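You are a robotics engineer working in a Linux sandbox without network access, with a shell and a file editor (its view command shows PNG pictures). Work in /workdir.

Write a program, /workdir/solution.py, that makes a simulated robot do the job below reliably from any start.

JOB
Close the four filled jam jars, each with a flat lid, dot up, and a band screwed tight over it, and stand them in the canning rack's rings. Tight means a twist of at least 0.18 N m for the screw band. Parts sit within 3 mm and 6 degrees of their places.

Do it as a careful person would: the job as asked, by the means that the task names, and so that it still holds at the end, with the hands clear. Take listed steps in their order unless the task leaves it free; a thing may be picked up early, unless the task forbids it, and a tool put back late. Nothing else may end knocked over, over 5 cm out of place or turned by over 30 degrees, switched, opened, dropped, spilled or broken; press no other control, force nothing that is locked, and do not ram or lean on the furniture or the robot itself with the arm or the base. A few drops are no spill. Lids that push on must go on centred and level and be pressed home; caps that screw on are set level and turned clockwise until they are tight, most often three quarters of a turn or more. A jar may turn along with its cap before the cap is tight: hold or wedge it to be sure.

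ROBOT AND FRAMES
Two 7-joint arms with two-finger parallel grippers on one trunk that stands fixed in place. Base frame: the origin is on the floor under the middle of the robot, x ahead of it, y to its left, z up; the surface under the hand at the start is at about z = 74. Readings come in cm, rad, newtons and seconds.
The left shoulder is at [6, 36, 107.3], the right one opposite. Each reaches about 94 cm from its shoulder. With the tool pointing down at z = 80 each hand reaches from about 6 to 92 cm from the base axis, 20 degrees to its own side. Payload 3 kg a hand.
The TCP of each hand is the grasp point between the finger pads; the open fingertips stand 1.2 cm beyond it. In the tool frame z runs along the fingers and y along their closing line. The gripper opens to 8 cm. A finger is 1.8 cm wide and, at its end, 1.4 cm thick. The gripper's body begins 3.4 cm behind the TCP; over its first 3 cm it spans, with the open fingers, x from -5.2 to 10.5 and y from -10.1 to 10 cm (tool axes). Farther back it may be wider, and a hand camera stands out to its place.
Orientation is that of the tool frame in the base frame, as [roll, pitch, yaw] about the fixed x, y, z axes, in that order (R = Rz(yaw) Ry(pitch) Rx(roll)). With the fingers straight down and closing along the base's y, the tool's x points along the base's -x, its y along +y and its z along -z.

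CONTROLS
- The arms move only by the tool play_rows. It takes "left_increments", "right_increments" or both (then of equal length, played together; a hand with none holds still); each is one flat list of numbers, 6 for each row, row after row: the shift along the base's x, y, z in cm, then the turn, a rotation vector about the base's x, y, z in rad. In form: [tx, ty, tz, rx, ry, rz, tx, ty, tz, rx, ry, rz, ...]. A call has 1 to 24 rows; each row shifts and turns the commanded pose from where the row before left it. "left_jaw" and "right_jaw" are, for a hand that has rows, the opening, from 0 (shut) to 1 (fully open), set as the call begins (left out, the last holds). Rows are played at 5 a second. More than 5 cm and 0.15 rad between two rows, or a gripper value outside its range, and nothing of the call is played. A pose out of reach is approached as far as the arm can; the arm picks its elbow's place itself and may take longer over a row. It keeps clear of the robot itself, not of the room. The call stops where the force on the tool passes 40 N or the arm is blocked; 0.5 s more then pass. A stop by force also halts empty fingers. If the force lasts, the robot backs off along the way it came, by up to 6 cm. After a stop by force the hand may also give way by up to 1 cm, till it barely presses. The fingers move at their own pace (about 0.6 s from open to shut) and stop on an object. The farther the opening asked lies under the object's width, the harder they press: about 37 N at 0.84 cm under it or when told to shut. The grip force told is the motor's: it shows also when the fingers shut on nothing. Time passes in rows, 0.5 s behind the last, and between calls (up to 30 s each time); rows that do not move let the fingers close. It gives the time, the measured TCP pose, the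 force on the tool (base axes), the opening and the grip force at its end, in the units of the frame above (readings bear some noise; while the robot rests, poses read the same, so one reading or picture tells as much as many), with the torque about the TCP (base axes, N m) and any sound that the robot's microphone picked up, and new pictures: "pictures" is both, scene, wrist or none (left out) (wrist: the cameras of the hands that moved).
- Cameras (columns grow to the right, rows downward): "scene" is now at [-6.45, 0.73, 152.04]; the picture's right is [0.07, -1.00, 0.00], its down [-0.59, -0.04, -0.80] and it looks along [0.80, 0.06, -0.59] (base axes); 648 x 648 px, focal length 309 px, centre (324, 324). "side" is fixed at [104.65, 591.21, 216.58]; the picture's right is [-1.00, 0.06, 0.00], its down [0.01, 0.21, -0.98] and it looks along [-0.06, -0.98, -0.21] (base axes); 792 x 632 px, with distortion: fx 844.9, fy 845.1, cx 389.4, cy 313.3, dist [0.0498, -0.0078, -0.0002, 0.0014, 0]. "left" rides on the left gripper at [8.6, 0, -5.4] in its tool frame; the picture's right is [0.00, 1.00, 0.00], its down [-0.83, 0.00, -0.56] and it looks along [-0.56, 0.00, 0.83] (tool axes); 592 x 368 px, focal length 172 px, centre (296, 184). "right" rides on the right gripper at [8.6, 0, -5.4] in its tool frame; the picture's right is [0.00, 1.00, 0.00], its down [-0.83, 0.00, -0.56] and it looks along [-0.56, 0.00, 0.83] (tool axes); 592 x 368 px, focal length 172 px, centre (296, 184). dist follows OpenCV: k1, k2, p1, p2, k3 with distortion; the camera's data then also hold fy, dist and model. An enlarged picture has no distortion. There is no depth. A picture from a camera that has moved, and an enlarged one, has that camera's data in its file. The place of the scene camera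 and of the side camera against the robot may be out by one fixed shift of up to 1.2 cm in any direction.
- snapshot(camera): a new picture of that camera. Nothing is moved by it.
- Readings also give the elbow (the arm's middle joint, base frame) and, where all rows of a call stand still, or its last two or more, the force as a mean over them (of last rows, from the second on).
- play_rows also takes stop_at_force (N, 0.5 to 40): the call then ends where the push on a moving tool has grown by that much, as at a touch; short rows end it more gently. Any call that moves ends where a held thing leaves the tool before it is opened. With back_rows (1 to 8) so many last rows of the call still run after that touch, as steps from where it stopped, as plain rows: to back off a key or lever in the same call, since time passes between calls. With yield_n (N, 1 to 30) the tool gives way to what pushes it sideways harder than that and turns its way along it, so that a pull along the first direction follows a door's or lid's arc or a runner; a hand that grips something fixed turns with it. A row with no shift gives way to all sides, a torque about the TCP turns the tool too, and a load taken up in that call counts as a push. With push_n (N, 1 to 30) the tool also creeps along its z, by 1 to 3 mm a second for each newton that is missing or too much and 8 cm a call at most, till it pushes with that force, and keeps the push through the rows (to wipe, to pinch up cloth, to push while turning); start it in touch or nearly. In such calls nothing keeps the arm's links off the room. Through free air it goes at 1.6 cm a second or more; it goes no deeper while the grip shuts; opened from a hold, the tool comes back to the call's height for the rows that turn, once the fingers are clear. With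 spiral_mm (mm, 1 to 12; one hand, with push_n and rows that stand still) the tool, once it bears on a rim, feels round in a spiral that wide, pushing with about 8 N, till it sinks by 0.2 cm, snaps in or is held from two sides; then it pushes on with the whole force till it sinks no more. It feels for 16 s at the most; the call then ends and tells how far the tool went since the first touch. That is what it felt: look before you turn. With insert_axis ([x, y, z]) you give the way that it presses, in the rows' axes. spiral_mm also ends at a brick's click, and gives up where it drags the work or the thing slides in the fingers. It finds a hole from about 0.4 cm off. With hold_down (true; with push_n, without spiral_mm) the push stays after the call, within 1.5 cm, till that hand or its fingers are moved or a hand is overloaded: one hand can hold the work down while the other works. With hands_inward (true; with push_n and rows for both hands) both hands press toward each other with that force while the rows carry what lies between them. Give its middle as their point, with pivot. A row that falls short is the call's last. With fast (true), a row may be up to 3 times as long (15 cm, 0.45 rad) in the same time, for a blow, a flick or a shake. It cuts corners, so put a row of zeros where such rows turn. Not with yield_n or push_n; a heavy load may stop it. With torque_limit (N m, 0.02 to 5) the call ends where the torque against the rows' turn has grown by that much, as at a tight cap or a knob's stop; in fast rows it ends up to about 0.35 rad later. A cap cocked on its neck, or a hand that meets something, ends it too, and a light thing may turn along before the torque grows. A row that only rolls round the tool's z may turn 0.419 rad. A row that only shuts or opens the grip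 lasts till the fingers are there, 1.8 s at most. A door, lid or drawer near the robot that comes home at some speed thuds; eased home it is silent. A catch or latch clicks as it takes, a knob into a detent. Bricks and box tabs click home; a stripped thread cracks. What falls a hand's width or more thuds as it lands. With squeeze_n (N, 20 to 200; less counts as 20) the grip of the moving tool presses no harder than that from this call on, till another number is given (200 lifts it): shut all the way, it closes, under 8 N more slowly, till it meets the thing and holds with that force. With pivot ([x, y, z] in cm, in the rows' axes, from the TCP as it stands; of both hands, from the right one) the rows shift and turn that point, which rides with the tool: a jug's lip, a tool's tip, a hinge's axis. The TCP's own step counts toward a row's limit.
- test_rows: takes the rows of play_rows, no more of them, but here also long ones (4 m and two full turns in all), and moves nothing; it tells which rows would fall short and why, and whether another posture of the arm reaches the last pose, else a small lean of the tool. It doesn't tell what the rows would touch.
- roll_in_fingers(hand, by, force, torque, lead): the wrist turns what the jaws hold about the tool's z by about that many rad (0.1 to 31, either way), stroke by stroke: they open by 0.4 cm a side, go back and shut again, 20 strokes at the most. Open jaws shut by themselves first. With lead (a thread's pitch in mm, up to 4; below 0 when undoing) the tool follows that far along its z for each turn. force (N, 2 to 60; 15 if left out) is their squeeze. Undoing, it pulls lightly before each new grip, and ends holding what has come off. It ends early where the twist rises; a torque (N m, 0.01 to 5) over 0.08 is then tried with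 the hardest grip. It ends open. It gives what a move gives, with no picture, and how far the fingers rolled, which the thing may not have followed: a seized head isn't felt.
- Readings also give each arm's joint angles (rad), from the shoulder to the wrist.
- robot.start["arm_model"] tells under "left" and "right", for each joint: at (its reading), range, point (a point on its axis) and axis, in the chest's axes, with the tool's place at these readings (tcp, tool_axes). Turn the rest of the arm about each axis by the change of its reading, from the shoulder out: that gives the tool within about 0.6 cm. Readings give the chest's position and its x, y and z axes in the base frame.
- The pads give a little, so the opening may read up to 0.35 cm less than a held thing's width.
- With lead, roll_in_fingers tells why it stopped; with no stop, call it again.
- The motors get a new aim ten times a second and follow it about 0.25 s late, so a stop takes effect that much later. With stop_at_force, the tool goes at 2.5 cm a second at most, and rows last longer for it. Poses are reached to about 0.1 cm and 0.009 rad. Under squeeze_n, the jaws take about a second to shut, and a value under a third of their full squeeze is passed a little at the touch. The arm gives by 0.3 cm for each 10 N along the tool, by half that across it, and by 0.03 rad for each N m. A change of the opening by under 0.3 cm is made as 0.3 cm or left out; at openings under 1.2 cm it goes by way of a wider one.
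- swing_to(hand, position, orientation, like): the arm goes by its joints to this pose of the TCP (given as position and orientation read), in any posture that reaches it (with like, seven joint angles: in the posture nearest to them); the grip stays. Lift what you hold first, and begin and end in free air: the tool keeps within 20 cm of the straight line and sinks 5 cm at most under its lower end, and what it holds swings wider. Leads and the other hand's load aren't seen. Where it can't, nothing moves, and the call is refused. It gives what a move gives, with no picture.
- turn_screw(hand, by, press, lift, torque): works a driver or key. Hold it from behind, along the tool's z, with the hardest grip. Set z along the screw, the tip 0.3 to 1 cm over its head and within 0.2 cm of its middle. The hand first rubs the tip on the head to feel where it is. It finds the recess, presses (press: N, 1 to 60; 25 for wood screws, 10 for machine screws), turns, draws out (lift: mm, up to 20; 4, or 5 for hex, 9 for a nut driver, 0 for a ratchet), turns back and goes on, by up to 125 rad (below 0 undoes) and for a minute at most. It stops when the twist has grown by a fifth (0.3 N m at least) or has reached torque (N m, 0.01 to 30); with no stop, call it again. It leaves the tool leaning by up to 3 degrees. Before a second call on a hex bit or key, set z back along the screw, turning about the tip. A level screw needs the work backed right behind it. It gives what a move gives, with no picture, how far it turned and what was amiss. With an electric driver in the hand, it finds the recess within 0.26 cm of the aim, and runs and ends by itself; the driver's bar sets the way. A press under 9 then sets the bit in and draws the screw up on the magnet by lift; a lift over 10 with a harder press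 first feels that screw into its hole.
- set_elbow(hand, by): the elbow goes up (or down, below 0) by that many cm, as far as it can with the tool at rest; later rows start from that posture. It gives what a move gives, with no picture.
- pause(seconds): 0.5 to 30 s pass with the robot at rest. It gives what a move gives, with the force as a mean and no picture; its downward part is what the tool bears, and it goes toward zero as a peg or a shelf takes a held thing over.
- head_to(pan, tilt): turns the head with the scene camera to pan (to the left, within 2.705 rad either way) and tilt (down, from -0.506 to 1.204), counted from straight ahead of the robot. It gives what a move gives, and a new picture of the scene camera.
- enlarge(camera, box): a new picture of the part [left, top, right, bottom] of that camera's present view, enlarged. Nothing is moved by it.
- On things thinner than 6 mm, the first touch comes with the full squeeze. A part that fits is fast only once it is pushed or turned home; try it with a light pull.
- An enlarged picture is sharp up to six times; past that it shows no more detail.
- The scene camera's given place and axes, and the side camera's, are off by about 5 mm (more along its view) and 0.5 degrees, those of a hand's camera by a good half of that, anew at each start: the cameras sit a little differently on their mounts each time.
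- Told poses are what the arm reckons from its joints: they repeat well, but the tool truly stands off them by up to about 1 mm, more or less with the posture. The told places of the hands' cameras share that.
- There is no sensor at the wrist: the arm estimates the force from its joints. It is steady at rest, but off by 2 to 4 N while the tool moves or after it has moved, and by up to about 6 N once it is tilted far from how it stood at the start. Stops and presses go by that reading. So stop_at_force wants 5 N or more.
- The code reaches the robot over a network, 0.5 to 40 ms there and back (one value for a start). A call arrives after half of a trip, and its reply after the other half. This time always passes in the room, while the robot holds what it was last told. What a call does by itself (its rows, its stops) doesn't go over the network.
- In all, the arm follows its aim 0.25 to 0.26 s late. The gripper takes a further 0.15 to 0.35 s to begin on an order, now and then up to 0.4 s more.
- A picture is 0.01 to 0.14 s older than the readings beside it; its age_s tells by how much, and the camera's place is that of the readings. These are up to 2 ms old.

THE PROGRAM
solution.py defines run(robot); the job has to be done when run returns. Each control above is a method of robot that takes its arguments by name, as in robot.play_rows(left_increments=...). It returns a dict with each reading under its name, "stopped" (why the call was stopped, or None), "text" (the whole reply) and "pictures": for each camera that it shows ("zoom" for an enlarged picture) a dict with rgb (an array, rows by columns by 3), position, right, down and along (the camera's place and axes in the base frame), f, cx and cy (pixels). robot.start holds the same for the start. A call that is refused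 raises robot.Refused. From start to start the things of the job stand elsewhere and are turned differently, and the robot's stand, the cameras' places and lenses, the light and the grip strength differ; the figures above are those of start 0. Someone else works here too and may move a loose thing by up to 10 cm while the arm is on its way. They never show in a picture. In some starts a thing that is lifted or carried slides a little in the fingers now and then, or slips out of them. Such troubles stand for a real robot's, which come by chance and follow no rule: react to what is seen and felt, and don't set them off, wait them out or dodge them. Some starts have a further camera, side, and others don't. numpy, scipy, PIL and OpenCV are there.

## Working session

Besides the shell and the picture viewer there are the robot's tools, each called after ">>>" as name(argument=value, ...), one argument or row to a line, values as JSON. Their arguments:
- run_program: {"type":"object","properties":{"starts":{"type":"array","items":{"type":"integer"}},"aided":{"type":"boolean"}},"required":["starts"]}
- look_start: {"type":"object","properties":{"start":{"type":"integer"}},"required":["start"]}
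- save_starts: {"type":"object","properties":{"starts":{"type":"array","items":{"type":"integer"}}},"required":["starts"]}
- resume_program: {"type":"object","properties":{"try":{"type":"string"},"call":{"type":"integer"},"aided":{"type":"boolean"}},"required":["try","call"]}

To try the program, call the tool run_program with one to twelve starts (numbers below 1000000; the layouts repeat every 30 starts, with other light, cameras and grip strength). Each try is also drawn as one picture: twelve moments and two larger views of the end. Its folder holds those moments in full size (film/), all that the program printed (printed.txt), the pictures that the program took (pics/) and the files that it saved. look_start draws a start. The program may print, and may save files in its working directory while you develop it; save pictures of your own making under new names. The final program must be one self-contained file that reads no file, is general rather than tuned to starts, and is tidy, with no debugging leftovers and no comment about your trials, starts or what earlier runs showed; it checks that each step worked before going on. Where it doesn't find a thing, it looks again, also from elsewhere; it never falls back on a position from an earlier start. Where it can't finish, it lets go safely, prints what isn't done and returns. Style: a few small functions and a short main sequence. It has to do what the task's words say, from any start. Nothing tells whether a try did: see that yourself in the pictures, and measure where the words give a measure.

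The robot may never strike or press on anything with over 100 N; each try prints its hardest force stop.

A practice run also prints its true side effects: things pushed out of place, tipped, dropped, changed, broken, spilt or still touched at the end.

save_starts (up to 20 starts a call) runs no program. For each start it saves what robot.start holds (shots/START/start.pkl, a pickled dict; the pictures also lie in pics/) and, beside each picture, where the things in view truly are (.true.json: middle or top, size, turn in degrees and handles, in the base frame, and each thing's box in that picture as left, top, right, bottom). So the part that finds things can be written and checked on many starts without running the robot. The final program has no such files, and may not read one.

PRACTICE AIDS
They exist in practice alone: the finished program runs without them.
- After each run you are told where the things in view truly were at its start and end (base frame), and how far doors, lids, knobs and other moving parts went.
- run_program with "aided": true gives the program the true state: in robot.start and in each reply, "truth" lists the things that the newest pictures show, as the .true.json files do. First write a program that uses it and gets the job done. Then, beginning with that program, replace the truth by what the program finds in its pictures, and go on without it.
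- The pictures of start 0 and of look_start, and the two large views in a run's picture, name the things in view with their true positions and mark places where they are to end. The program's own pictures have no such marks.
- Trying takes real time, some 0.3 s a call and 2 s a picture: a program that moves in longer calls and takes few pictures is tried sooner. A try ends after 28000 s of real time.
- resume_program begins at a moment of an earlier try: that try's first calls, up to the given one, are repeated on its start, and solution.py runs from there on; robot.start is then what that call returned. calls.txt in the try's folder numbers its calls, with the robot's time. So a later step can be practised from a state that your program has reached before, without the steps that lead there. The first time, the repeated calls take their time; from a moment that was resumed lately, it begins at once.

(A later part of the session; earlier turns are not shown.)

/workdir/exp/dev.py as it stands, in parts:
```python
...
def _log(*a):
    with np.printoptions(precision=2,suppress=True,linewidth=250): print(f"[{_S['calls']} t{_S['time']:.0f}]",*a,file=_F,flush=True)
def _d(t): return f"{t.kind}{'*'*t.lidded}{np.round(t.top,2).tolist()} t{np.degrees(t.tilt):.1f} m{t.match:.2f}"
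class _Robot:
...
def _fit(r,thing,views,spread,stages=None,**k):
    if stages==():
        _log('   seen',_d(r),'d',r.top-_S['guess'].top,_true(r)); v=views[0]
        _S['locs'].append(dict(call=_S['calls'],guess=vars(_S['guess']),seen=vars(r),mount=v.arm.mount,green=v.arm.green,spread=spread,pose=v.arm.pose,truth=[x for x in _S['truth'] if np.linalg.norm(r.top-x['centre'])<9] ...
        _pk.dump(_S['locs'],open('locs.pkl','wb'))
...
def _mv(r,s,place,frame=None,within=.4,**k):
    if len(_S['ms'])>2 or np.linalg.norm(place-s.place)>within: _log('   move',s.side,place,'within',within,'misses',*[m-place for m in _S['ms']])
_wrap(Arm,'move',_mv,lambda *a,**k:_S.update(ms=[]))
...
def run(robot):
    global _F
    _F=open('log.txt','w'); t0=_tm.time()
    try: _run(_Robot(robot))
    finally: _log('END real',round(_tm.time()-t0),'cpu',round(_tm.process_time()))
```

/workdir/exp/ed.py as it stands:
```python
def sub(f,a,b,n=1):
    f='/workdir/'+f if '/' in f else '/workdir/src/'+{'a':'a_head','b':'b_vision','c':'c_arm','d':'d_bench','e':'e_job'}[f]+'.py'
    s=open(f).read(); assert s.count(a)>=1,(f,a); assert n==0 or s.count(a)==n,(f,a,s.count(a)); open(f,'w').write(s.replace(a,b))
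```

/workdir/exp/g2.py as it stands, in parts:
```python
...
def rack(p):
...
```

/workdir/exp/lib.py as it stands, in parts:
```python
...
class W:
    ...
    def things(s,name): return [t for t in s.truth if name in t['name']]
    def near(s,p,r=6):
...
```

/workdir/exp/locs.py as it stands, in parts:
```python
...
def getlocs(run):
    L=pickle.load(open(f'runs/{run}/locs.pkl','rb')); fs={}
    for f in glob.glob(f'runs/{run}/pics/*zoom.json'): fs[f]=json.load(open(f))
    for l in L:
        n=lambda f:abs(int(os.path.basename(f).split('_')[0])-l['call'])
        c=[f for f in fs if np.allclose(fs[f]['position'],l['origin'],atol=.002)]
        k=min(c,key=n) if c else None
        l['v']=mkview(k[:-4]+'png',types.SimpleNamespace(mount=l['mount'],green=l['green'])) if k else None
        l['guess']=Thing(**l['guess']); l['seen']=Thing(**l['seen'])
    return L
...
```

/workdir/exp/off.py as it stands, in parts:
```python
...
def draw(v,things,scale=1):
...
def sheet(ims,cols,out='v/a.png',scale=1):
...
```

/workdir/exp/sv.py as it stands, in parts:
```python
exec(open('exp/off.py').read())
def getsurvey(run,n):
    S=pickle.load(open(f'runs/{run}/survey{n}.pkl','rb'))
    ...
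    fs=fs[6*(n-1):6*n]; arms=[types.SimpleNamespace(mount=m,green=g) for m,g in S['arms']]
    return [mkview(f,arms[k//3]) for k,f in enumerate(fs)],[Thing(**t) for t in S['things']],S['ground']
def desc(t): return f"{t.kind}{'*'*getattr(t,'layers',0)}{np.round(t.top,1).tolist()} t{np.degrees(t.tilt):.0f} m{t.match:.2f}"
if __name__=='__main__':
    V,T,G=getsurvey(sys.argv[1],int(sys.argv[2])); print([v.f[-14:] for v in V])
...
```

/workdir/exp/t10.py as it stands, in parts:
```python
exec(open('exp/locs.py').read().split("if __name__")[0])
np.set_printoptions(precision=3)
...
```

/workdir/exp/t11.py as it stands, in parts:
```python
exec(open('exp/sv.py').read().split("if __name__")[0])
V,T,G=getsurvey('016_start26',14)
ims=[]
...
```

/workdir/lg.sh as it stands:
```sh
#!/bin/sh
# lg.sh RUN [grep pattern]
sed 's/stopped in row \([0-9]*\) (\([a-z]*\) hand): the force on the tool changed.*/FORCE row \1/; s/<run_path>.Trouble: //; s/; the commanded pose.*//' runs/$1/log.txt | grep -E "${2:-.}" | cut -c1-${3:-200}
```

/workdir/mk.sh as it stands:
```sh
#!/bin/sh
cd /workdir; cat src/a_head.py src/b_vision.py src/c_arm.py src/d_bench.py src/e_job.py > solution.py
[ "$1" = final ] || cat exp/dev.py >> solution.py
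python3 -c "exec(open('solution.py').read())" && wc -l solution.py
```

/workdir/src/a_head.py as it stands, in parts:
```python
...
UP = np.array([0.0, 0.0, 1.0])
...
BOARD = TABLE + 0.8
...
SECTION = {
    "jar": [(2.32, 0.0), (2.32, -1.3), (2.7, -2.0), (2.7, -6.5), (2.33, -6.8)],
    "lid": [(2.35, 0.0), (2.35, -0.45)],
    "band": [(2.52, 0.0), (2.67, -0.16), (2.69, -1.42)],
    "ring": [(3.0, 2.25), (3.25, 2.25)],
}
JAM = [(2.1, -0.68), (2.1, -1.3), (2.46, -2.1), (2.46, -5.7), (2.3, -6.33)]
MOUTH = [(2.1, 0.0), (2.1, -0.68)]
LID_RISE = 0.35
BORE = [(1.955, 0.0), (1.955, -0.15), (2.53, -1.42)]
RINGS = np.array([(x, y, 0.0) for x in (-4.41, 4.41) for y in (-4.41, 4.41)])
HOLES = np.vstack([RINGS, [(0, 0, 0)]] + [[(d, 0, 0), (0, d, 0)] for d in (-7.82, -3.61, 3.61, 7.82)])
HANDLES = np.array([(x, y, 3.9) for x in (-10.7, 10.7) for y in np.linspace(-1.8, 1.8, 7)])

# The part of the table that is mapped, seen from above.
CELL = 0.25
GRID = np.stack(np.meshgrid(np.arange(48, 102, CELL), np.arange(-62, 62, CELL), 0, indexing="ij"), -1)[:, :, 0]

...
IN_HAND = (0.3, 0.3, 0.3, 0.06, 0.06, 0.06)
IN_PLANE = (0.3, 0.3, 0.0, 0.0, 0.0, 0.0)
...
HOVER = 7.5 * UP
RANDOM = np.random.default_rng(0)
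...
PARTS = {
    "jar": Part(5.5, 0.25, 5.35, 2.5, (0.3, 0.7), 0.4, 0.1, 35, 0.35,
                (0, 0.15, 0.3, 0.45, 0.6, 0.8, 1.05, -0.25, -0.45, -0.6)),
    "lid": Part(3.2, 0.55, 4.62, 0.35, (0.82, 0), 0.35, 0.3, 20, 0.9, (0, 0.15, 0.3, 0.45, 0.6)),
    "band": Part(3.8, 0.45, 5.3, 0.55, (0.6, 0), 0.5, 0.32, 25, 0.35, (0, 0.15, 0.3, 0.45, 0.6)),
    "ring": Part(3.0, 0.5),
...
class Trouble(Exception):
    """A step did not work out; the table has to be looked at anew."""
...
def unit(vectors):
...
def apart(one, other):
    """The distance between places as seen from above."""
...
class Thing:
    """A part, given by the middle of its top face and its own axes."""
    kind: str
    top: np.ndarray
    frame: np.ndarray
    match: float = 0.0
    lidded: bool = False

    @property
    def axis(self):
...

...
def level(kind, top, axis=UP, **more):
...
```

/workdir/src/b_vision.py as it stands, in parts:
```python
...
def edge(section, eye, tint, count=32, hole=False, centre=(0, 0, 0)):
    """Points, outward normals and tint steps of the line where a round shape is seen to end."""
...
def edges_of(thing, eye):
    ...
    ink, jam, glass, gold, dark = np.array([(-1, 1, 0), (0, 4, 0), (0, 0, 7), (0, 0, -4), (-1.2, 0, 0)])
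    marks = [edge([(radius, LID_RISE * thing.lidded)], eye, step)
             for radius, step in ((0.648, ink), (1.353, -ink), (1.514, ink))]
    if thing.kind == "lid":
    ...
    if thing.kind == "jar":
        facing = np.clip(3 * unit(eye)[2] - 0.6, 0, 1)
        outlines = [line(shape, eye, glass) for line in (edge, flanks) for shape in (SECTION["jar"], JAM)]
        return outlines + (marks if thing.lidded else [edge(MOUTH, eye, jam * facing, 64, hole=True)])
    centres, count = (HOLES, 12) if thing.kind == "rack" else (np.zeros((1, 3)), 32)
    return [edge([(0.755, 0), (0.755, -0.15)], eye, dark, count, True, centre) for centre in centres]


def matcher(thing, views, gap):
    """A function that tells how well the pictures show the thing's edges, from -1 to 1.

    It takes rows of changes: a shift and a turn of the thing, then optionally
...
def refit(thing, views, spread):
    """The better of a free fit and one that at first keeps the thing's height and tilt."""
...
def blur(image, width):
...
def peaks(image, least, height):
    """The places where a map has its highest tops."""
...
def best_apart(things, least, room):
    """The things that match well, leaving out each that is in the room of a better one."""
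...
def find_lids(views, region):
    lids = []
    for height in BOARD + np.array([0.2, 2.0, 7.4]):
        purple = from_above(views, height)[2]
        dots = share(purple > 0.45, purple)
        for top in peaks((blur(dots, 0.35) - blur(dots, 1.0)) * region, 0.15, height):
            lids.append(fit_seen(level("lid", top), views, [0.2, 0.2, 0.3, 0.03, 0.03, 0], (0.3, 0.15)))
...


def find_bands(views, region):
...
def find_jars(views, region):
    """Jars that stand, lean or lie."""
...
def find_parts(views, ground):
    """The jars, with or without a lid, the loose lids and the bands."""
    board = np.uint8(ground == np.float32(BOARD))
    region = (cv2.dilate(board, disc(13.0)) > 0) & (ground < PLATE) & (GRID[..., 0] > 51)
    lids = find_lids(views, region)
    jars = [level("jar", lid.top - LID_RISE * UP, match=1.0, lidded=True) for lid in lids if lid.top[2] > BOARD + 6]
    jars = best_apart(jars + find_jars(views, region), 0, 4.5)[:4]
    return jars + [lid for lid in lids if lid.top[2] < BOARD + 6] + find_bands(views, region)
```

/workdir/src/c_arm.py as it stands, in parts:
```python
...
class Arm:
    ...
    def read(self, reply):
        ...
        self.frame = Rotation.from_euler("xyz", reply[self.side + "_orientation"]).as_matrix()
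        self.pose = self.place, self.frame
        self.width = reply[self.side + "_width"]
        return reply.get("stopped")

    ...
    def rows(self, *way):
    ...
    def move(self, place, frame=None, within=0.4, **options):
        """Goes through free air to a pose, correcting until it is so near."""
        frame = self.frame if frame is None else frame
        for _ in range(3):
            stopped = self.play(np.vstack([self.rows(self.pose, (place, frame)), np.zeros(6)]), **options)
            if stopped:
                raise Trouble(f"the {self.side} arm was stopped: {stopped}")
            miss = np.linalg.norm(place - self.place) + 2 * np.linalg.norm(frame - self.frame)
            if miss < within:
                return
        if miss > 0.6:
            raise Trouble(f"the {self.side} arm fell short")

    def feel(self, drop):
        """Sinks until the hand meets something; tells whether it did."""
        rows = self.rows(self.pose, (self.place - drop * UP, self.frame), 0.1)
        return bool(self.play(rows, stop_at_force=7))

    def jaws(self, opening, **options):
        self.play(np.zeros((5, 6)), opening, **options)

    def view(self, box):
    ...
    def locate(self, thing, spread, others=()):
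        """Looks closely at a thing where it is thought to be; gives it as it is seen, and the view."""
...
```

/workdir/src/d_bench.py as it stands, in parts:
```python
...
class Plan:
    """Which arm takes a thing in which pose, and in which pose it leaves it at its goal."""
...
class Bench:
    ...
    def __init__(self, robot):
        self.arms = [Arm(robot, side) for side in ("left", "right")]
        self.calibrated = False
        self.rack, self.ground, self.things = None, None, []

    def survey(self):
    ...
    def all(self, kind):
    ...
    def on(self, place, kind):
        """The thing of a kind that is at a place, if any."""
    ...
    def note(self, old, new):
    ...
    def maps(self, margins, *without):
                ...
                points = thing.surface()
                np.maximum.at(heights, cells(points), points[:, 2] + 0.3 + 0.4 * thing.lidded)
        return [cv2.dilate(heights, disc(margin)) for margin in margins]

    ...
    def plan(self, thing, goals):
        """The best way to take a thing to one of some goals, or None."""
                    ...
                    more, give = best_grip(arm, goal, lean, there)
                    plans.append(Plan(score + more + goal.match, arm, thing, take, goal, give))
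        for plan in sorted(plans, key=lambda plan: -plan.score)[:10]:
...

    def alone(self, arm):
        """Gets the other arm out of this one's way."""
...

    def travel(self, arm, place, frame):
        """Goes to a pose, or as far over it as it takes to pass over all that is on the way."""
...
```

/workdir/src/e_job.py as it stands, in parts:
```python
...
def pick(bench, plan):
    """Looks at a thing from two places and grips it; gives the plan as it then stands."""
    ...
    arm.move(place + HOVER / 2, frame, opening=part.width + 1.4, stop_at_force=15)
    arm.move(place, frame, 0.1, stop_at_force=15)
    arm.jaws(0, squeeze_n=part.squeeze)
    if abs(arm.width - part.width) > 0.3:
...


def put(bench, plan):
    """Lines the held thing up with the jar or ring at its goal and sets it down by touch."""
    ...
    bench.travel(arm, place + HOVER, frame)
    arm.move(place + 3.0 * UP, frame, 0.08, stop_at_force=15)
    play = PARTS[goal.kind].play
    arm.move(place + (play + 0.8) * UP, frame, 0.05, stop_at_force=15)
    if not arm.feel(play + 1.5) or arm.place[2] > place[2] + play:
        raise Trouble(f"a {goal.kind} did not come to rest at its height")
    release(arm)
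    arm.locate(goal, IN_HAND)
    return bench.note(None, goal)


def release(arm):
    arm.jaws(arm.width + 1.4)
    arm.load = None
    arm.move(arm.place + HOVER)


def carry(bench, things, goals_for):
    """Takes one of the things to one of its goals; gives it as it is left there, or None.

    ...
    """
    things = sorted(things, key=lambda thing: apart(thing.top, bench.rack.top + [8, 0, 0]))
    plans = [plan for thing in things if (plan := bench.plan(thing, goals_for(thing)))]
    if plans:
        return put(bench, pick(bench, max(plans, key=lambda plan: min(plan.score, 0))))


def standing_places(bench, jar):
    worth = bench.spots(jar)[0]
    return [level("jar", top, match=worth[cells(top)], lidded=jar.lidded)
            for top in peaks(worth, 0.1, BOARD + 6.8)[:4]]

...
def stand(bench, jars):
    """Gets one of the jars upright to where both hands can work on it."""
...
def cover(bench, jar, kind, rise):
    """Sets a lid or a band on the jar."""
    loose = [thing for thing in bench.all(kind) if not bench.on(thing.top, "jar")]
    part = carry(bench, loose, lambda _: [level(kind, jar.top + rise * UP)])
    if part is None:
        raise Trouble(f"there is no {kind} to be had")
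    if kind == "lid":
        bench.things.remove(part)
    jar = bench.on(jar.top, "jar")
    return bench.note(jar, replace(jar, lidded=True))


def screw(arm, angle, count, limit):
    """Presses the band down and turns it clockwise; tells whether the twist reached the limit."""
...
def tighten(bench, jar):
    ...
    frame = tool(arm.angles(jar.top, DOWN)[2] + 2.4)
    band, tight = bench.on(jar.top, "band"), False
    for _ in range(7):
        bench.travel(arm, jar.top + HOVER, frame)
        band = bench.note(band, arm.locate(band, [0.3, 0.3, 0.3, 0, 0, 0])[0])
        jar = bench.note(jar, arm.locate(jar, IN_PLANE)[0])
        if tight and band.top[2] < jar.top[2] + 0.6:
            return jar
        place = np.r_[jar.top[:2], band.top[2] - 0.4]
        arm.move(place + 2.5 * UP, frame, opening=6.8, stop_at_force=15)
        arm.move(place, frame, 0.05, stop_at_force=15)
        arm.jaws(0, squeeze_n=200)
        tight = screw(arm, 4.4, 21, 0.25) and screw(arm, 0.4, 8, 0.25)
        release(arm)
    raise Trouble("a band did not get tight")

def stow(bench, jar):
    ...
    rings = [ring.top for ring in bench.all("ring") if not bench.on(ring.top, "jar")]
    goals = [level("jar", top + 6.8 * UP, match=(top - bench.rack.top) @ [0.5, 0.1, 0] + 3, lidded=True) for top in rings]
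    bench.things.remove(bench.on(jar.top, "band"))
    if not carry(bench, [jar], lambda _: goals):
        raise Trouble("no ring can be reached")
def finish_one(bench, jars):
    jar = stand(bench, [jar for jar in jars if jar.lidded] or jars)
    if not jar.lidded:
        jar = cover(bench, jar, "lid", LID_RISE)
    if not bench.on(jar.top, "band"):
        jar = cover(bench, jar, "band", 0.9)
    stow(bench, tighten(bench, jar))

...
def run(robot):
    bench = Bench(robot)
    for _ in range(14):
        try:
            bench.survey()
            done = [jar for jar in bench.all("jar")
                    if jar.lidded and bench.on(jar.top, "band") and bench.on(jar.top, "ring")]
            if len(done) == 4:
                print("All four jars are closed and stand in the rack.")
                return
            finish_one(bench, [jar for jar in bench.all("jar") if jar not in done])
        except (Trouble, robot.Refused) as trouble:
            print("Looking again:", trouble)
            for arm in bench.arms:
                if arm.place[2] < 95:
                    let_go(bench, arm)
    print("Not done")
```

```bash
cd /workdir && python3 - <<'E'
exec(open('exp/ed.py').read())
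sub('a','"band": [(2.52, 0.0), (2.67, -0.16), (2.69, -1.42)]','"band": [(2.5, 0.0), (2.65, -0.16), (2.67, -1.41)]')
sub('a','LID_RISE = 0.35\nBORE = [(1.955, 0.0), (1.955, -0.15), (2.53, -1.42)]\n','BORE = [(1.94, 0.0), (1.94, -0.15), (2.51, -1.41)]\n')
sub('a','HANDLES = np.array([(x, y, 3.9) for x in (-10.7, 10.7) for y in np.linspace(-1.8, 1.8, 7)])\n','''HANDLES = np.array([(x, y, 3.9) for x in (-10.7, 10.7) for y in np.linspace(-1.8, 1.8, 7)])

# How far over the jar's rim the top of a lid, of a tight band and of a loose band lies.
LID_RISE, TIGHT_RISE, LOOSE_RISE = 0.28, 0.4, 0.9
''')
sub('a','4.62, 0.35, (0.82, 0), 0.35, 0.3, 20, 0.9,','4.62, 0.3, (0.55, 0), 0.9, 0.3, 20, 1.3,')
sub('a','''    """A part, given by the middle of its top face and its own axes."""''','''    """A part, given by the middle of its top face and its own axes.

    A jar has one layer on it with its lid, and two with its band as well.
    """''')
sub('a','    lidded: bool = False','    layers: int = 0')
sub('b','''    marks = [edge([(radius, LID_RISE * thing.lidded)], eye, step)
''','''    marks = [edge([(radius, LID_RISE * (thing.kind == "jar"))], eye, step)
''')
sub('b','''        facing = np.clip(3 * unit(eye)[2] - 0.6, 0, 1)
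        outlines = [line(shape, eye, glass) for line in (edge, flanks) for shape in (SECTION["jar"], JAM)]
        return outlines + (marks if thing.lidded else [edge(MOUTH, eye, jam * facing, 64, hole=True)])
''','''        outlines = [line(shape, eye, glass) for line in (edge, flanks) for shape in (SECTION["jar"], JAM)]
        if not thing.layers:
            facing = np.clip(3 * unit(eye)[2] - 0.6, 0, 1)
            return outlines + [edge(MOUTH, eye, jam * facing, 64, hole=True)]
        body = [[column[line[0][:, 2] < -1.5] for column in line] for line in outlines]
        band = [edge(SECTION["band"], eye, gold, 64, centre=TIGHT_RISE * UP),
                edge(BORE[:2], eye, -gold, hole=True, centre=TIGHT_RISE * UP)]
        return body + marks + band * (thing.layers == 2)
''')
sub('b','np.array([0.2, 2.0, 7.4])','np.array([0.6, 2.1, 7.1, 7.8])')
sub('b','peaks((blur(dots, 0.35) - blur(dots, 1.0)) * region, 0.15, height)','peaks((blur(dots, 0.35) - 1.4 * blur(dots, 1.0)) * region, 0.08, height)')
sub('b','''    lids = find_lids(views, region)
    jars = [level("jar", lid.top - LID_RISE * UP, match=1.0, lidded=True) for lid in lids if lid.top[2] > BOARD + 6]
    jars = best_apart(jars + find_jars(views, region), 0, 4.5)[:4]
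    return jars + [lid for lid in lids if lid.top[2] < BOARD + 6] + find_bands(views, region)''','''    jars, loose = find_jars(views, region), []
    for layers, rise, found in (1, LID_RISE, find_lids(views, region)), (2, TIGHT_RISE, find_bands(views, region)):
        jars += [level("jar", part.top - rise * UP, match=layers, layers=layers)
                 for part in found if part.top[2] > BOARD + 6]
        loose += [part for part in found if part.top[2] <= BOARD + 6]
    return best_apart(jars, 0, 4.5)[:4] + loose''')
sub('b','''"""The jars, with or without a lid, the loose lids and the bands."""''','''"""The jars with what is on them, and the loose lids and bands."""''')
# arm
sub('c','''        self.pose = self.place, self.frame
''','''        self.pose = self.aim = self.place, self.frame
''')
sub('c','''        """Goes through free air to a pose, correcting until it is so near."""
        frame = self.frame if frame is None else frame
        for _ in range(3):
            stopped = self.play(np.vstack([self.rows(self.pose, (place, frame)), np.zeros(6)]), **options)
            if stopped:
                raise Trouble(f"the {self.side} arm was stopped: {stopped}")
            miss = np.linalg.norm(place - self.place) + 2 * np.linalg.norm(frame - self.frame)
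            if miss < within:
                return
''','''        """Goes through free air to a pose, correcting until it is so near.

        Rows count from the pose last aimed at, so that small misses do not add up.
        """
        frame = self.aim[1] if frame is None else frame
        for _ in range(3):
            stopped = self.play(np.vstack([self.rows(self.aim, (place, frame)), np.zeros(6)]), **options)
            if stopped:
                raise Trouble(f"the {self.side} arm was stopped: {stopped}")
            miss = np.linalg.norm(place - self.place) + 2 * np.linalg.norm(frame - self.frame)
            if miss < within:
                self.aim = place, frame
                return
''')
sub('c','''        self.play(np.zeros((5, 6)), opening, **options)
''','''        aim = self.aim
        self.play(np.zeros((5, 6)), opening, **options)
        self.aim = aim
''')
sub('d','0.4 * thing.lidded','0.4 * thing.layers')
sub('d','''        self.calibrated = False
''','''        self.calibrated = False
        self.doubt = 0
''')
sub('d','Plan(score + more + goal.match, arm,','Plan(score + more + goal.match + self.whim(), arm,')
sub('d','''    def alone(self''','''    def whim(self):
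        """A chance value that grows when things fail in a row, so that other ways get tried."""
        return RANDOM.normal(0, np.clip(self.doubt - 1, 0, 2))

    def alone(self''')
sub('e','arm.move(place, frame, 0.1, stop_at_force=15)\n    arm.jaws','arm.move(place, frame, 0.2, stop_at_force=15)\n    arm.jaws')
sub('e','''    arm.move(place + 3.0 * UP, frame, 0.08, stop_at_force=15)
    play = PARTS[goal.kind].play
    arm.move(place + (play + 0.8) * UP, frame, 0.05, stop_at_force=15)
    if not arm.feel(play + 1.5) or arm.place[2] > place[2] + play:
        raise Trouble(f"a {goal.kind} did not come to rest at its height")
    release(arm)
    arm.locate(goal, IN_HAND)
    return bench.note(None, goal)
''','''    play = PARTS[goal.kind].play
    arm.move(place + 3.0 * UP, frame, 0.15, stop_at_force=15)
    arm.move(place + (play + 0.8) * UP, frame, 0.15, stop_at_force=15)
    touched = arm.feel(play + 1.5)
    if goal.kind == "band" and arm.place[2] > place[2] + play:
        arm.play(np.zeros((3, 6)), push_n=10, spiral_mm=3, insert_axis=[0, 0, -1])
    if not touched or arm.place[2] > place[2] + play:
        raise Trouble(f"a {goal.kind} did not come to rest at its height")
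    release(arm)
    seen = arm.locate(goal, IN_HAND)[0]
    if np.linalg.norm(seen.middle - goal.middle) > 0.8 or seen.axis @ goal.axis < 0.99:
        raise Trouble(f"a {goal.kind} does not sit right")
    return goal
''')
sub('c','rows = self.rows(self.pose, (self.place - drop * UP, self.frame), 0.1)','rows = self.rows(self.aim, (self.aim[0] - drop * UP, self.aim[1]), 0.1)')
sub('e','''key=lambda thing: apart(thing.top, bench.rack.top + [8, 0, 0]))''','''key=lambda thing: apart(thing.top, bench.rack.top + [8, 0, 0]) + 10 * bench.whim())''')
sub('e','''        return put(bench, pick(bench, max(plans, key=lambda plan: min(plan.score, 0))))''','''        return bench.note(None, put(bench, pick(bench, max(plans, key=lambda plan: min(plan.score, 0)))))''')
sub('e','lidded=jar.lidded','layers=jar.layers',0)
sub('e','''    loose = [thing for thing in bench.all(kind) if not bench.on(thing.top, "jar")]
    part = carry(bench, loose, lambda _: [level(kind, jar.top + rise * UP)])
    if part is None:
        raise Trouble(f"there is no {kind} to be had")
    if kind == "lid":
        bench.things.remove(part)
    jar = bench.on(jar.top, "jar")
    return bench.note(jar, replace(jar, lidded=True))
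''','''    part = carry(bench, bench.all(kind), lambda _: [level(kind, jar.top + rise * UP)])
    if part is None:
        raise Trouble(f"there is no {kind} to be had")
    bench.things.remove(part)
    jar = bench.on(part.top, "jar")
    return bench.note(jar, replace(jar, layers=jar.layers + 1))
''')
sub('e','''    band, tight = bench.on(jar.top, "band"), False
    for _ in range(7):
        bench.travel(arm, jar.top + HOVER, frame)
        band = bench.note(band, arm.locate(band, [0.3, 0.3, 0.3, 0, 0, 0])[0])
        jar = bench.note(jar, arm.locate(jar, IN_PLANE)[0])
        if tight and band.top[2] < jar.top[2] + 0.6:
            return jar
        place = np.r_[jar.top[:2], band.top[2] - 0.4]
        arm.move(place + 2.5 * UP, frame, opening=6.8, stop_at_force=15)
        arm.move(place, frame, 0.05, stop_at_force=15)
        arm.jaws(0, squeeze_n=200)
        tight = screw(arm, 4.4, 21, 0.25) and screw(arm, 0.4, 8, 0.25)
        release(arm)
''','''    band, tight = level("band", jar.top + LOOSE_RISE * UP), False
    for _ in range(7):
        bench.travel(arm, jar.top + HOVER, frame)
        band = arm.locate(band, [0.3, 0.3, 0.3, 0.02, 0.02, 0])[0]
        jar = bench.note(jar, replace(jar, top=np.r_[band.top[:2], jar.top[2]]))
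        if tight and band.top[2] < jar.top[2] + TIGHT_RISE + 0.2 and band.tilt < 0.06:
            return jar
        place = band.top - 0.4 * UP
        arm.move(place + 2.5 * UP, frame, opening=6.8, stop_at_force=15)
        arm.move(place, frame, 0.15, stop_at_force=15)
        arm.jaws(0, squeeze_n=200)
        if abs(arm.width - PARTS["band"].width) > 0.3:
            raise Trouble("the fingers missed a band")
        tight = screw(arm, 4.4, 21, 0.25) and screw(arm, 0.4, 8, 0.25)
        jar = bench.note(jar, replace(jar, top=np.r_[arm.place[:2], jar.top[2]]))
        band = level("band", np.r_[arm.place[:2], band.top[2] - 0.2])
        release(arm)
''')
sub('e','''+ 3, lidded=True) for top in rings]
    bench.things.remove(bench.on(jar.top, "band"))
''','''+ 3, layers=2) for top in rings]
''')
sub('e','''    jar = stand(bench, [jar for jar in jars if jar.lidded] or jars)
    if not jar.lidded:
        jar = cover(bench, jar, "lid", LID_RISE)
    if not bench.on(jar.top, "band"):
        jar = cover(bench, jar, "band", 0.9)
''','''    jar = stand(bench, [jar for jar in jars if jar.layers] or jars)
    if jar.layers == 0:
        jar = cover(bench, jar, "lid", LID_RISE)
    if jar.layers == 1:
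        jar = cover(bench, jar, "band", LOOSE_RISE)
''')
sub('e','''            done = [jar for jar in bench.all("jar")
                    if jar.lidded and bench.on(jar.top, "band") and bench.on(jar.top, "ring")]
''','''            done = [jar for jar in bench.all("jar") if jar.layers == 2 and bench.on(jar.top, "ring")]
''')
sub('e','''if jar not in done])
        except (Trouble, robot.Refused) as trouble:
            print("Looking again:", trouble)
''','''if jar not in done])
            bench.doubt = 0
        except (Trouble, robot.Refused) as trouble:
            print("Looking again:", str(trouble)[:70])
            bench.doubt += 1
''')
sub('e','for _ in range(14):','for _ in range(10):')
sub('exp/dev.py',"'*'*t.lidded","'*'*t.layers")
sub('exp/dev.py',"if len(_S['ms'])>2 or","_S.setdefault('mv',[]).append((within,_S['ms'][0]-place,len(_S['ms']),_S['calls']))\n    if len(_S['ms'])>2 or")
sub('exp/dev.py',"    finally: _log(","    finally: _pk.dump(_S.get('mv'),open('moves.pkl','wb')); _log(")
sub('exp/locs.py',"l['guess']=Thing(**l['guess']); l['seen']=Thing(**l['seen'])","l['guess']=mkthing(l['guess']); l['seen']=mkthing(l['seen'])")
sub('exp/sv.py',"Thing(**t)","mkthing(t)")
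open('exp/off.py','a').write('''
def mkthing(d):
    d=dict(d)
    if 'lidded' in d: d['layers']=int(d.pop('lidded'))
    return Thing(**d)
''')
E
./mk.sh; grep -n lidded src/*.py; cat > exp/t12.py <<'E'
exec(open('exp/locs.py').read().split("if __name__")[0]); exec(open('exp/sv.py').read().split("if __name__")[0])
np.set_printoptions(precision=2)
ims=[]
for l in getlocs('016_start26'):
    if l['call'] in(215,227,236,656,933,994,1097,387,547):
        g=l['guess'] if l['call'] in(387,547) else replace(l['guess'],layers=2)
        s=refit(g,[l['v']],l['spread']); x=min([t for t in l['truth'] if 'jam' in t['name']],key=lambda t:np.linalg.norm(s.middle-t['centre']))
        print(l['call'],desc(s),s.middle-x['centre']); ims.append(draw(l['v'],[s]))
sheet(ims,3,scale=.8)
for r,n in(('016_start26',3),('016_start26',14),('016_start1',14),('016_start1',4)):
    V,T,G=getsurvey(r,n); t0=time.time(); print('; '.join(map(desc,find_parts(V,G))),round(time.time()-t0))
E
python3 exp/t12.py
```

```text
1018 solution.py
215 jar**[66.5, 14.0, 81.6] t1 m0.74 [ 0.17 -0.18 -0.  ]
227 jar**[78.1, 6.3, 89.8] t0 m0.45 [ 0.09 -0.05  0.01]
236 jar**[79.7, 6.3, 82.3] t2 m0.68 [-0.05 -0.1  -0.02]
387 jar*[66.2, -11.0, 81.6] t0 m0.68 [ 0.04 -0.1  -0.  ]
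547 jar*[66.2, -11.0, 81.6] t0 m0.72 [-0.01 -0.07 -0.  ]
656 jar**[79.8, -2.2, 89.9] t2 m0.34 [-0.    0.05 -0.13]
933 jar**[71.0, 6.2, 89.5] t2 m0.02 [ 0.06 -0.37 -0.42]
994 jar**[71.1, 6.3, 89.8] t1 m0.31 [ 0.01 -0.05  0.01]
1097 jar**[66.3, -11.0, 90.1] t0 m0.37 [-0.09 -0.01  0.06]
jar**[79.7, 6.2, 82.6] t0 m2.00; jar[61.3, 23.9, 81.7] t1 m0.64; jar[71.2, 32.6, 81.7] t1 m0.58; jar[84.5, 28.5, 81.8] t0 m0.54; lid[74.2, -14.6, 77.1] t1 m0.41; lid[82.3, -22.6, 77.2] t2 m0.40; lid[74.3, -22.6, 77.1] t4 m0.40; band[65.2, -30.9, 76.3] t0 m0.56; band[61.4, -21.3, 76.4] t0 m0.53; band[78.8, -30.5, 76.4] t0 m0.50 18
jar**[69.4, -10.1, 81.8] t0 m2.00; jar**[79.7, -2.4, 82.5] t0 m2.00; jar**[79.9, 6.2, 82.5] t0 m2.00; jar[71.2, 32.6, 81.6] t1 m0.68; lid[74.4, -22.6, 77.1] t4 m0.42; band[65.4, -30.8, 76.3] t0 m0.55 18
jar**[79.5, 6.4, 82.6] t0 m2.00; jar**[66.2, -9.5, 82.9] t0 m2.00; jar*[65.6, 14.2, 81.8] t0 m1.00; jar[70.6, 26.3, 81.9] t2 m0.69; lid[74.2, -22.7, 77.1] t3 m0.35; band[59.1, -32.7, 75.5] t0 m0.41; band[87.1, -34.8, 75.3] t0 m0.39 17
jar**[79.5, 6.3, 82.5] t0 m2.00; jar*[66.0, -11.1, 81.7] t0 m1.00; jar[70.7, 26.3, 81.8] t2 m0.66; jar[80.0, 28.7, 81.8] t1 m0.66; lid[82.2, -22.7, 77.1] t1 m0.38; lid[74.2, -22.7, 77.1] t2 m0.35; band[87.1, -34.8, 75.6] t0 m0.46; band[59.1, -32.6, 75.5] t0 m0.43; band[68.7, -31.4, 76.3] t0 m0.41 19
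```

View /workdir/v/a.png

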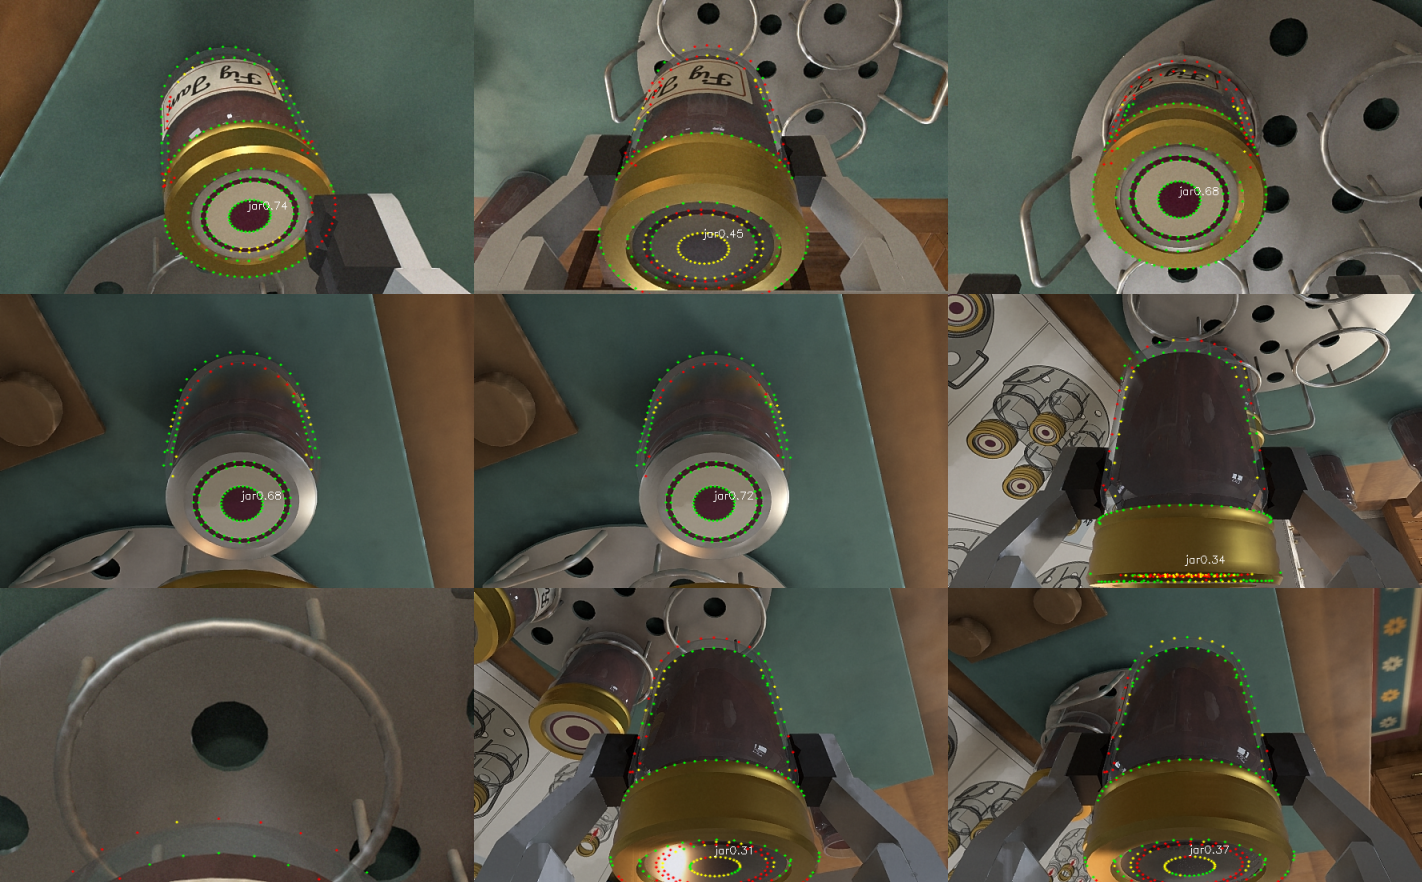

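```bash
cd /workdir && python3 - <<'E'
exec(open('exp/ed.py').read())
sub('b','''        return body + marks + band * (thing.layers == 2)
''','''        if unit(eye)[2] < 0.5:
            marks, band = [], band[:1]
        return body + marks + band * (thing.layers == 2)
''')
sub('exp/locs.py',"k=min(c,key=n) if c else None","c=[f for f in c if 'focus' not in l or abs(fs[f]['f']-l['focus'])<.01]; k=min(c,key=n) if c else None")
sub('exp/dev.py',"origin=v.origin))","origin=v.origin,focus=v.focus))")
E
./lg.sh 016_start1 'seen|screw|LETGO|felt|PICK' 175| grep -B3 -E "LETGO|screw " | head -70
```

```text
[97 t164]    seen jar*[64.82, 16.65, 81.6] t0.0 m0.63 d [-0.12  0.04  0.  ]  | err [-0.18, 0.05, -0.0] t0
[98 t164]    seen band[64.77, 16.58, 89.97] t1.3 m0.80 d [-0.17 -0.05 -0.1 ]  | err [-0.12, -0.03, -0.03] t0
[104 t174]   felt True [65.07 16.58 82.97] sank 0.75 F [0.0, 0.3, -0.6]
[104 t174] LETGO left [65.07 16.58 82.97] 5.29 a band did not come to rest at its height
--
[162 t279]    seen band[64.81, 16.49, 82.1] t1.2 m0.63 d [-0.03 -0.09 -0.4 ]  | err [-0.09, -0.2, -0.4] t0
[164 t283]    seen band[64.86, 16.72, 82.32] t0.0 m0.73 d [ 0.02  0.14 -0.18]  | err [-0.04, 0.02, -0.18] t0
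[165 t283]    seen jar*[64.76, 16.57, 81.6] t0.0 m0.50 d [-0.09 -0.01  0.  ]  | err [-0.14, -0.13, -0.0] t0
[171 t298]   screw False turned 4.4 [65.16 16.59 81.59] w 5.33 F [-0.2, 5.7, 28.2] Tz 0.01
[177 t310]    seen band[65.0, 16.64, 82.04] t0.0 m0.78 d [ 0.14 -0.07 -0.28]  | err [-0.1, 0.04, -0.16] t0
[178 t310]    seen jar*[64.97, 16.44, 81.6] t0.0 m0.51 d [ 0.21 -0.13  0.  ]  | err [-0.13, -0.16, -0.0] t0
[184 t325]   screw True turned 4.39 [65.27 16.35 81.32] w 5.22 F [3.3, 1.9, 2.0] Tz -0.03
[185 t326]   screw True turned 0.04 [65.37 16.34 81.29] w 5.22 F [0.9, 1.0, 2.9] Tz -0.05
--
[313 t526]    seen band[79.69, 6.18, 82.66] t0.1 m0.89 d [-0.01  0.03  0.08]  | err [-0.11, -0.02, -0.04] t0
[321 t538]    seen jar*[66.04, -11.11, 81.6] t0.0 m0.34 d [-0.08 -0.16  0.  ]  | err [-0.16, -0.01, -0.0] t0
[322 t538]    seen band[65.98, -12.6, 90.03] t0.4 m0.73 d [-0.16  0.13  0.05]  | err [-0.11, -0.01, 0.03] t0
[324 t541] LETGO left [ 66.27 -11.35  88.99] 5.22 the left arm was stopped: FORCE row 2
--
[366 t623]    seen band[79.63, 6.31, 82.7] t0.6 m0.91 d [-0.02  0.02  0.03]  | err [-0.08, 0.0, -0.0] t0
[374 t634]    seen jar*[66.12, -11.1, 81.6] t0.0 m0.38 d [0.08 0.02 0.  ]  | err [-0.08, 0.0, -0.0] t0
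[375 t634]    seen band[65.56, -12.88, 89.92] t1.5 m0.70 d [-0.12  0.07  0.04]  | err [-0.16, 0.01, 0.02] t0
[377 t638] LETGO left [ 66.23 -11.33  89.04] 5.22 the left arm was stopped: FORCE row 2
--
[424 t732]    seen jar*[66.04, -11.11, 81.6] t0.0 m0.52 d [0.03 0.02 0.  ]  | err [-0.16, -0.01, -0.0] t0
[425 t732]    seen band[65.82, -11.0, 90.03] t1.2 m0.69 d [-0.15  0.15  0.04]  | err [-0.17, 0.21, -0.07] t0
[432 t744]   felt True [ 66.27 -11.2   82.83] sank 0.74 F [-1.1, -1.9, -0.9]
[432 t744] LETGO right [ 66.27 -11.2   82.83] 5.33 a band did not come to rest at its height
--
[466 t798] PICK band[68.63, -31.37, 76.29] t0.0 m0.44 right lean 0 to [ 66.08 -11.12  82.5 ] score 10.0
[468 t821]    seen band[68.97, -31.08, 76.04] t0.7 m0.83 d [ 0.34  0.29 -0.25]  | err [0.07, 0.13, -0.16] t0
[471 t822]    seen band[68.89, -31.07, 76.09] t0.6 m0.86 d [-0.08  0.01  0.05]  | err [-0.01, 0.12, -0.11] t0
[475 t828] LETGO right [ 68.91 -31.06  77.4 ] 6.7 the right arm was stopped: FORCE row 2
--
[518 t902]    seen jar*[66.12, -11.18, 81.6] t0.0 m0.48 d [ 0.01 -0.06  0.  ]  | err [-0.08, -0.08, -0.0] t0
[519 t902]    seen band[66.13, -10.97, 89.82] t1.2 m0.76 d [-0.11  0.19 -0.1 ]  | err [-0.06, 0.15, -0.08] t0
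[523 t911]   felt True [ 66.21 -11.44  83.12] sank 0.74 F [-2.1, -0.7, -2.1]
[523 t911] LETGO right [ 66.21 -11.44  83.12] 5.26 a band did not come to rest at its height
--
[571 t992]    seen band[65.98, -10.88, 89.91] t1.2 m0.72 d [-0.06  0.18 -0.04]  | err [-0.11, 0.12, -0.09] t0
[577 t1002]   felt True [ 66.25 -11.21  82.93] sank 0.84 F [-0.6, -0.9, -1.7]
[580 t1005]    seen band[66.41, -10.07, 81.29] t8.9 m0.34 d [ 0.29  0.97 -1.21]  | err [0.16, 0.03, -1.2] t37
[580 t1005] LETGO right [ 66.21 -11.16  90.53] 6.7 a band is not where it was
--
[672 t1143]    seen band[79.58, 6.35, 82.66] t0.3 m0.90 d [-0.01  0.04  0.02]  | err [-0.12, 0.05, -0.04] t0
[680 t1156]    seen jar*[65.67, 14.21, 81.6] t0.0 m0.33 d [-0.03 -0.14  0.  ]  | err [-0.13, -0.09, -0.0] t0
[681 t1156]    seen band[66.36, 12.88, 90.07] t0.8 m0.76 d [-0.16  0.06  0.06]  | err [-0.13, -0.02, 0.07] t1
[683 t1159] LETGO left [65.98 14.08 89.09] 5.22 the left arm was stopped: FORCE row 2
[687 t1172]   felt True [79.52  6.25 82.76] sank 2.04 F [1.2, -0.3, -0.7]
[717 t1217] PICK band[66.16, -9.44, 83.3] t0.0 m0.34 right lean 0 to [65.6  14.21 82.5 ] score 9.1
[719 t1239]    seen band[65.58, -9.29, 82.93] t21.3 m0.23 d [-0.58  0.15 -0.37]  | err [-0.83, 0.48, 0.47] t37
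[719 t1239] LETGO right [ 61.53 -11.43  91.18] 5.98 a band is not where it was
[749 t1283] PICK band[66.13, -9.47, 83.36] t0.0 m0.34 right lean 0 to [65.61 14.23 82.5 ] score 9.2
[751 t1308]    seen band[65.56, -9.21, 82.89] t20.9 m0.23 d [-0.57  0.26 -0.48]  | err [-0.84, 0.56, 0.43] t37
[751 t1308] LETGO right [ 61.54 -11.48  91.19] 7.38 a band is not where it was
[781 t1353] PICK band[66.14, -9.48, 83.33] t0.0 m0.34 right lean 0 to [65.61 14.21 82.5 ] score 9.1
[783 t1376]    seen band[65.55, -9.27, 82.94] t21.0 m0.23 d [-0.59  0.21 -0.39]  | err [-0.85, 0.5, 0.49] t37
[783 t1376] LETGO right [ 61.48 -11.48  91.28] 7.99 a band is not where it was
--
[819 t1440]    seen band[79.57, 6.34, 82.61] t0.9 m0.91 d [ 0.02 -0.03 -0.05]  | err [-0.13, -0.07, -0.09] t0
[827 t1452]    seen jar*[65.68, 14.23, 81.6] t0.0 m0.41 d [0.05 0.01 0.  ]  | err [-0.12, -0.07, -0.0] t0
[828 t1452]    seen band[66.09, 12.59, 90.17] t0.9 m0.75 d [-0.18  0.06  0.07]  | err [-0.1, -0.02, -0.03] t0
[830 t1455] LETGO left [65.89 14.08 88.92] 5.22 the left arm was stopped: FORCE row 2
--
[872 t1534]    seen band[79.58, 6.42, 82.66] t0.6 m0.91 d [0.01 0.01 0.06]  | err [-0.13, 0.01, -0.04] t0
[880 t1546]    seen jar*[65.69, 14.25, 81.6] t0.0 m0.38 d [0.07 0.05 0.  ]  | err [-0.11, -0.05, -0.0] t0
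[881 t1546]    seen band[66.04, 12.62, 90.14] t0.6 m0.76 d [-0.15  0.04  0.04]  | err [-0.15, 0.02, 0.04] t0
[883 t1549] LETGO left [65.91 13.99 88.99] 5.22 the left arm was stopped: FORCE row 2
```

```bash
cd /workdir && ./lg.sh 016_start1 '^\[(40|52|46[5-9]|47[0-9]) ' 420; sed -n '471,478p' runs/016_start1/calls.txt; python3 exp/locs.py 016_start1 468 471 580 719 424 425
```

```text
[40 t68] cal left [-0.35 -0.11 -0.66 -0.25  0.66  0.47] 0.46
[52 t93] cal right [-0.05  0.05  0.63 -0.91 -0.19 -0.25] 0.28
[52 t93] SURVEY rack [75.3   1.73 75.5 ] 0.62 jar[64.87, 16.56, 81.86] t1.5 m0.66; jar[79.96, 28.68, 81.82] t0.9 m0.65; jar[82.01, 19.32, 81.78] t2.0 m0.61; jar[70.62, 26.34, 81.81] t1.9 m0.56; lid[82.15, -14.68, 77.1] t2.7 m0.37; lid[74.16, -14.73, 77.12] t2.4 m0.37; lid[74.21, -22.72, 77.1] t1.0 m0.35; lid[82.19, -22.67, 77.09] t2.7 m0.35; band[63.62, -14.09, 76.08] t0.0 m0.44; band[87.35, -34.33, 75.23] t0.0 m0.42
[466 t798] PICK band[68.63, -31.37, 76.29] t0.0 m0.44 right lean 0 to [ 66.08 -11.12  82.5 ] score 10.0
[468 t821]    seen band[68.97, -31.08, 76.04] t0.7 m0.83 d [ 0.34  0.29 -0.25]  | err [0.07, 0.13, -0.16] t0
[471 t822]    seen band[68.89, -31.07, 76.09] t0.6 m0.86 d [-0.08  0.01  0.05]  | err [-0.01, 0.12, -0.11] t0
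[475 t828]    play_rows {'stop_at_force': 15} FORCE row 2
[475 t828] LETGO right [ 68.91 -31.06  77.4 ] 6.7 the right arm was stopped: FORCE row 2
471 822.3 s enlarge
472 822.9 s test_rows
473 823.8 s play_rows
474 826.1 s play_rows
475 828.2 s play_rows
476 830.1 s play_rows
477 831.2 s play_rows
478 832.5 s play_rows
```

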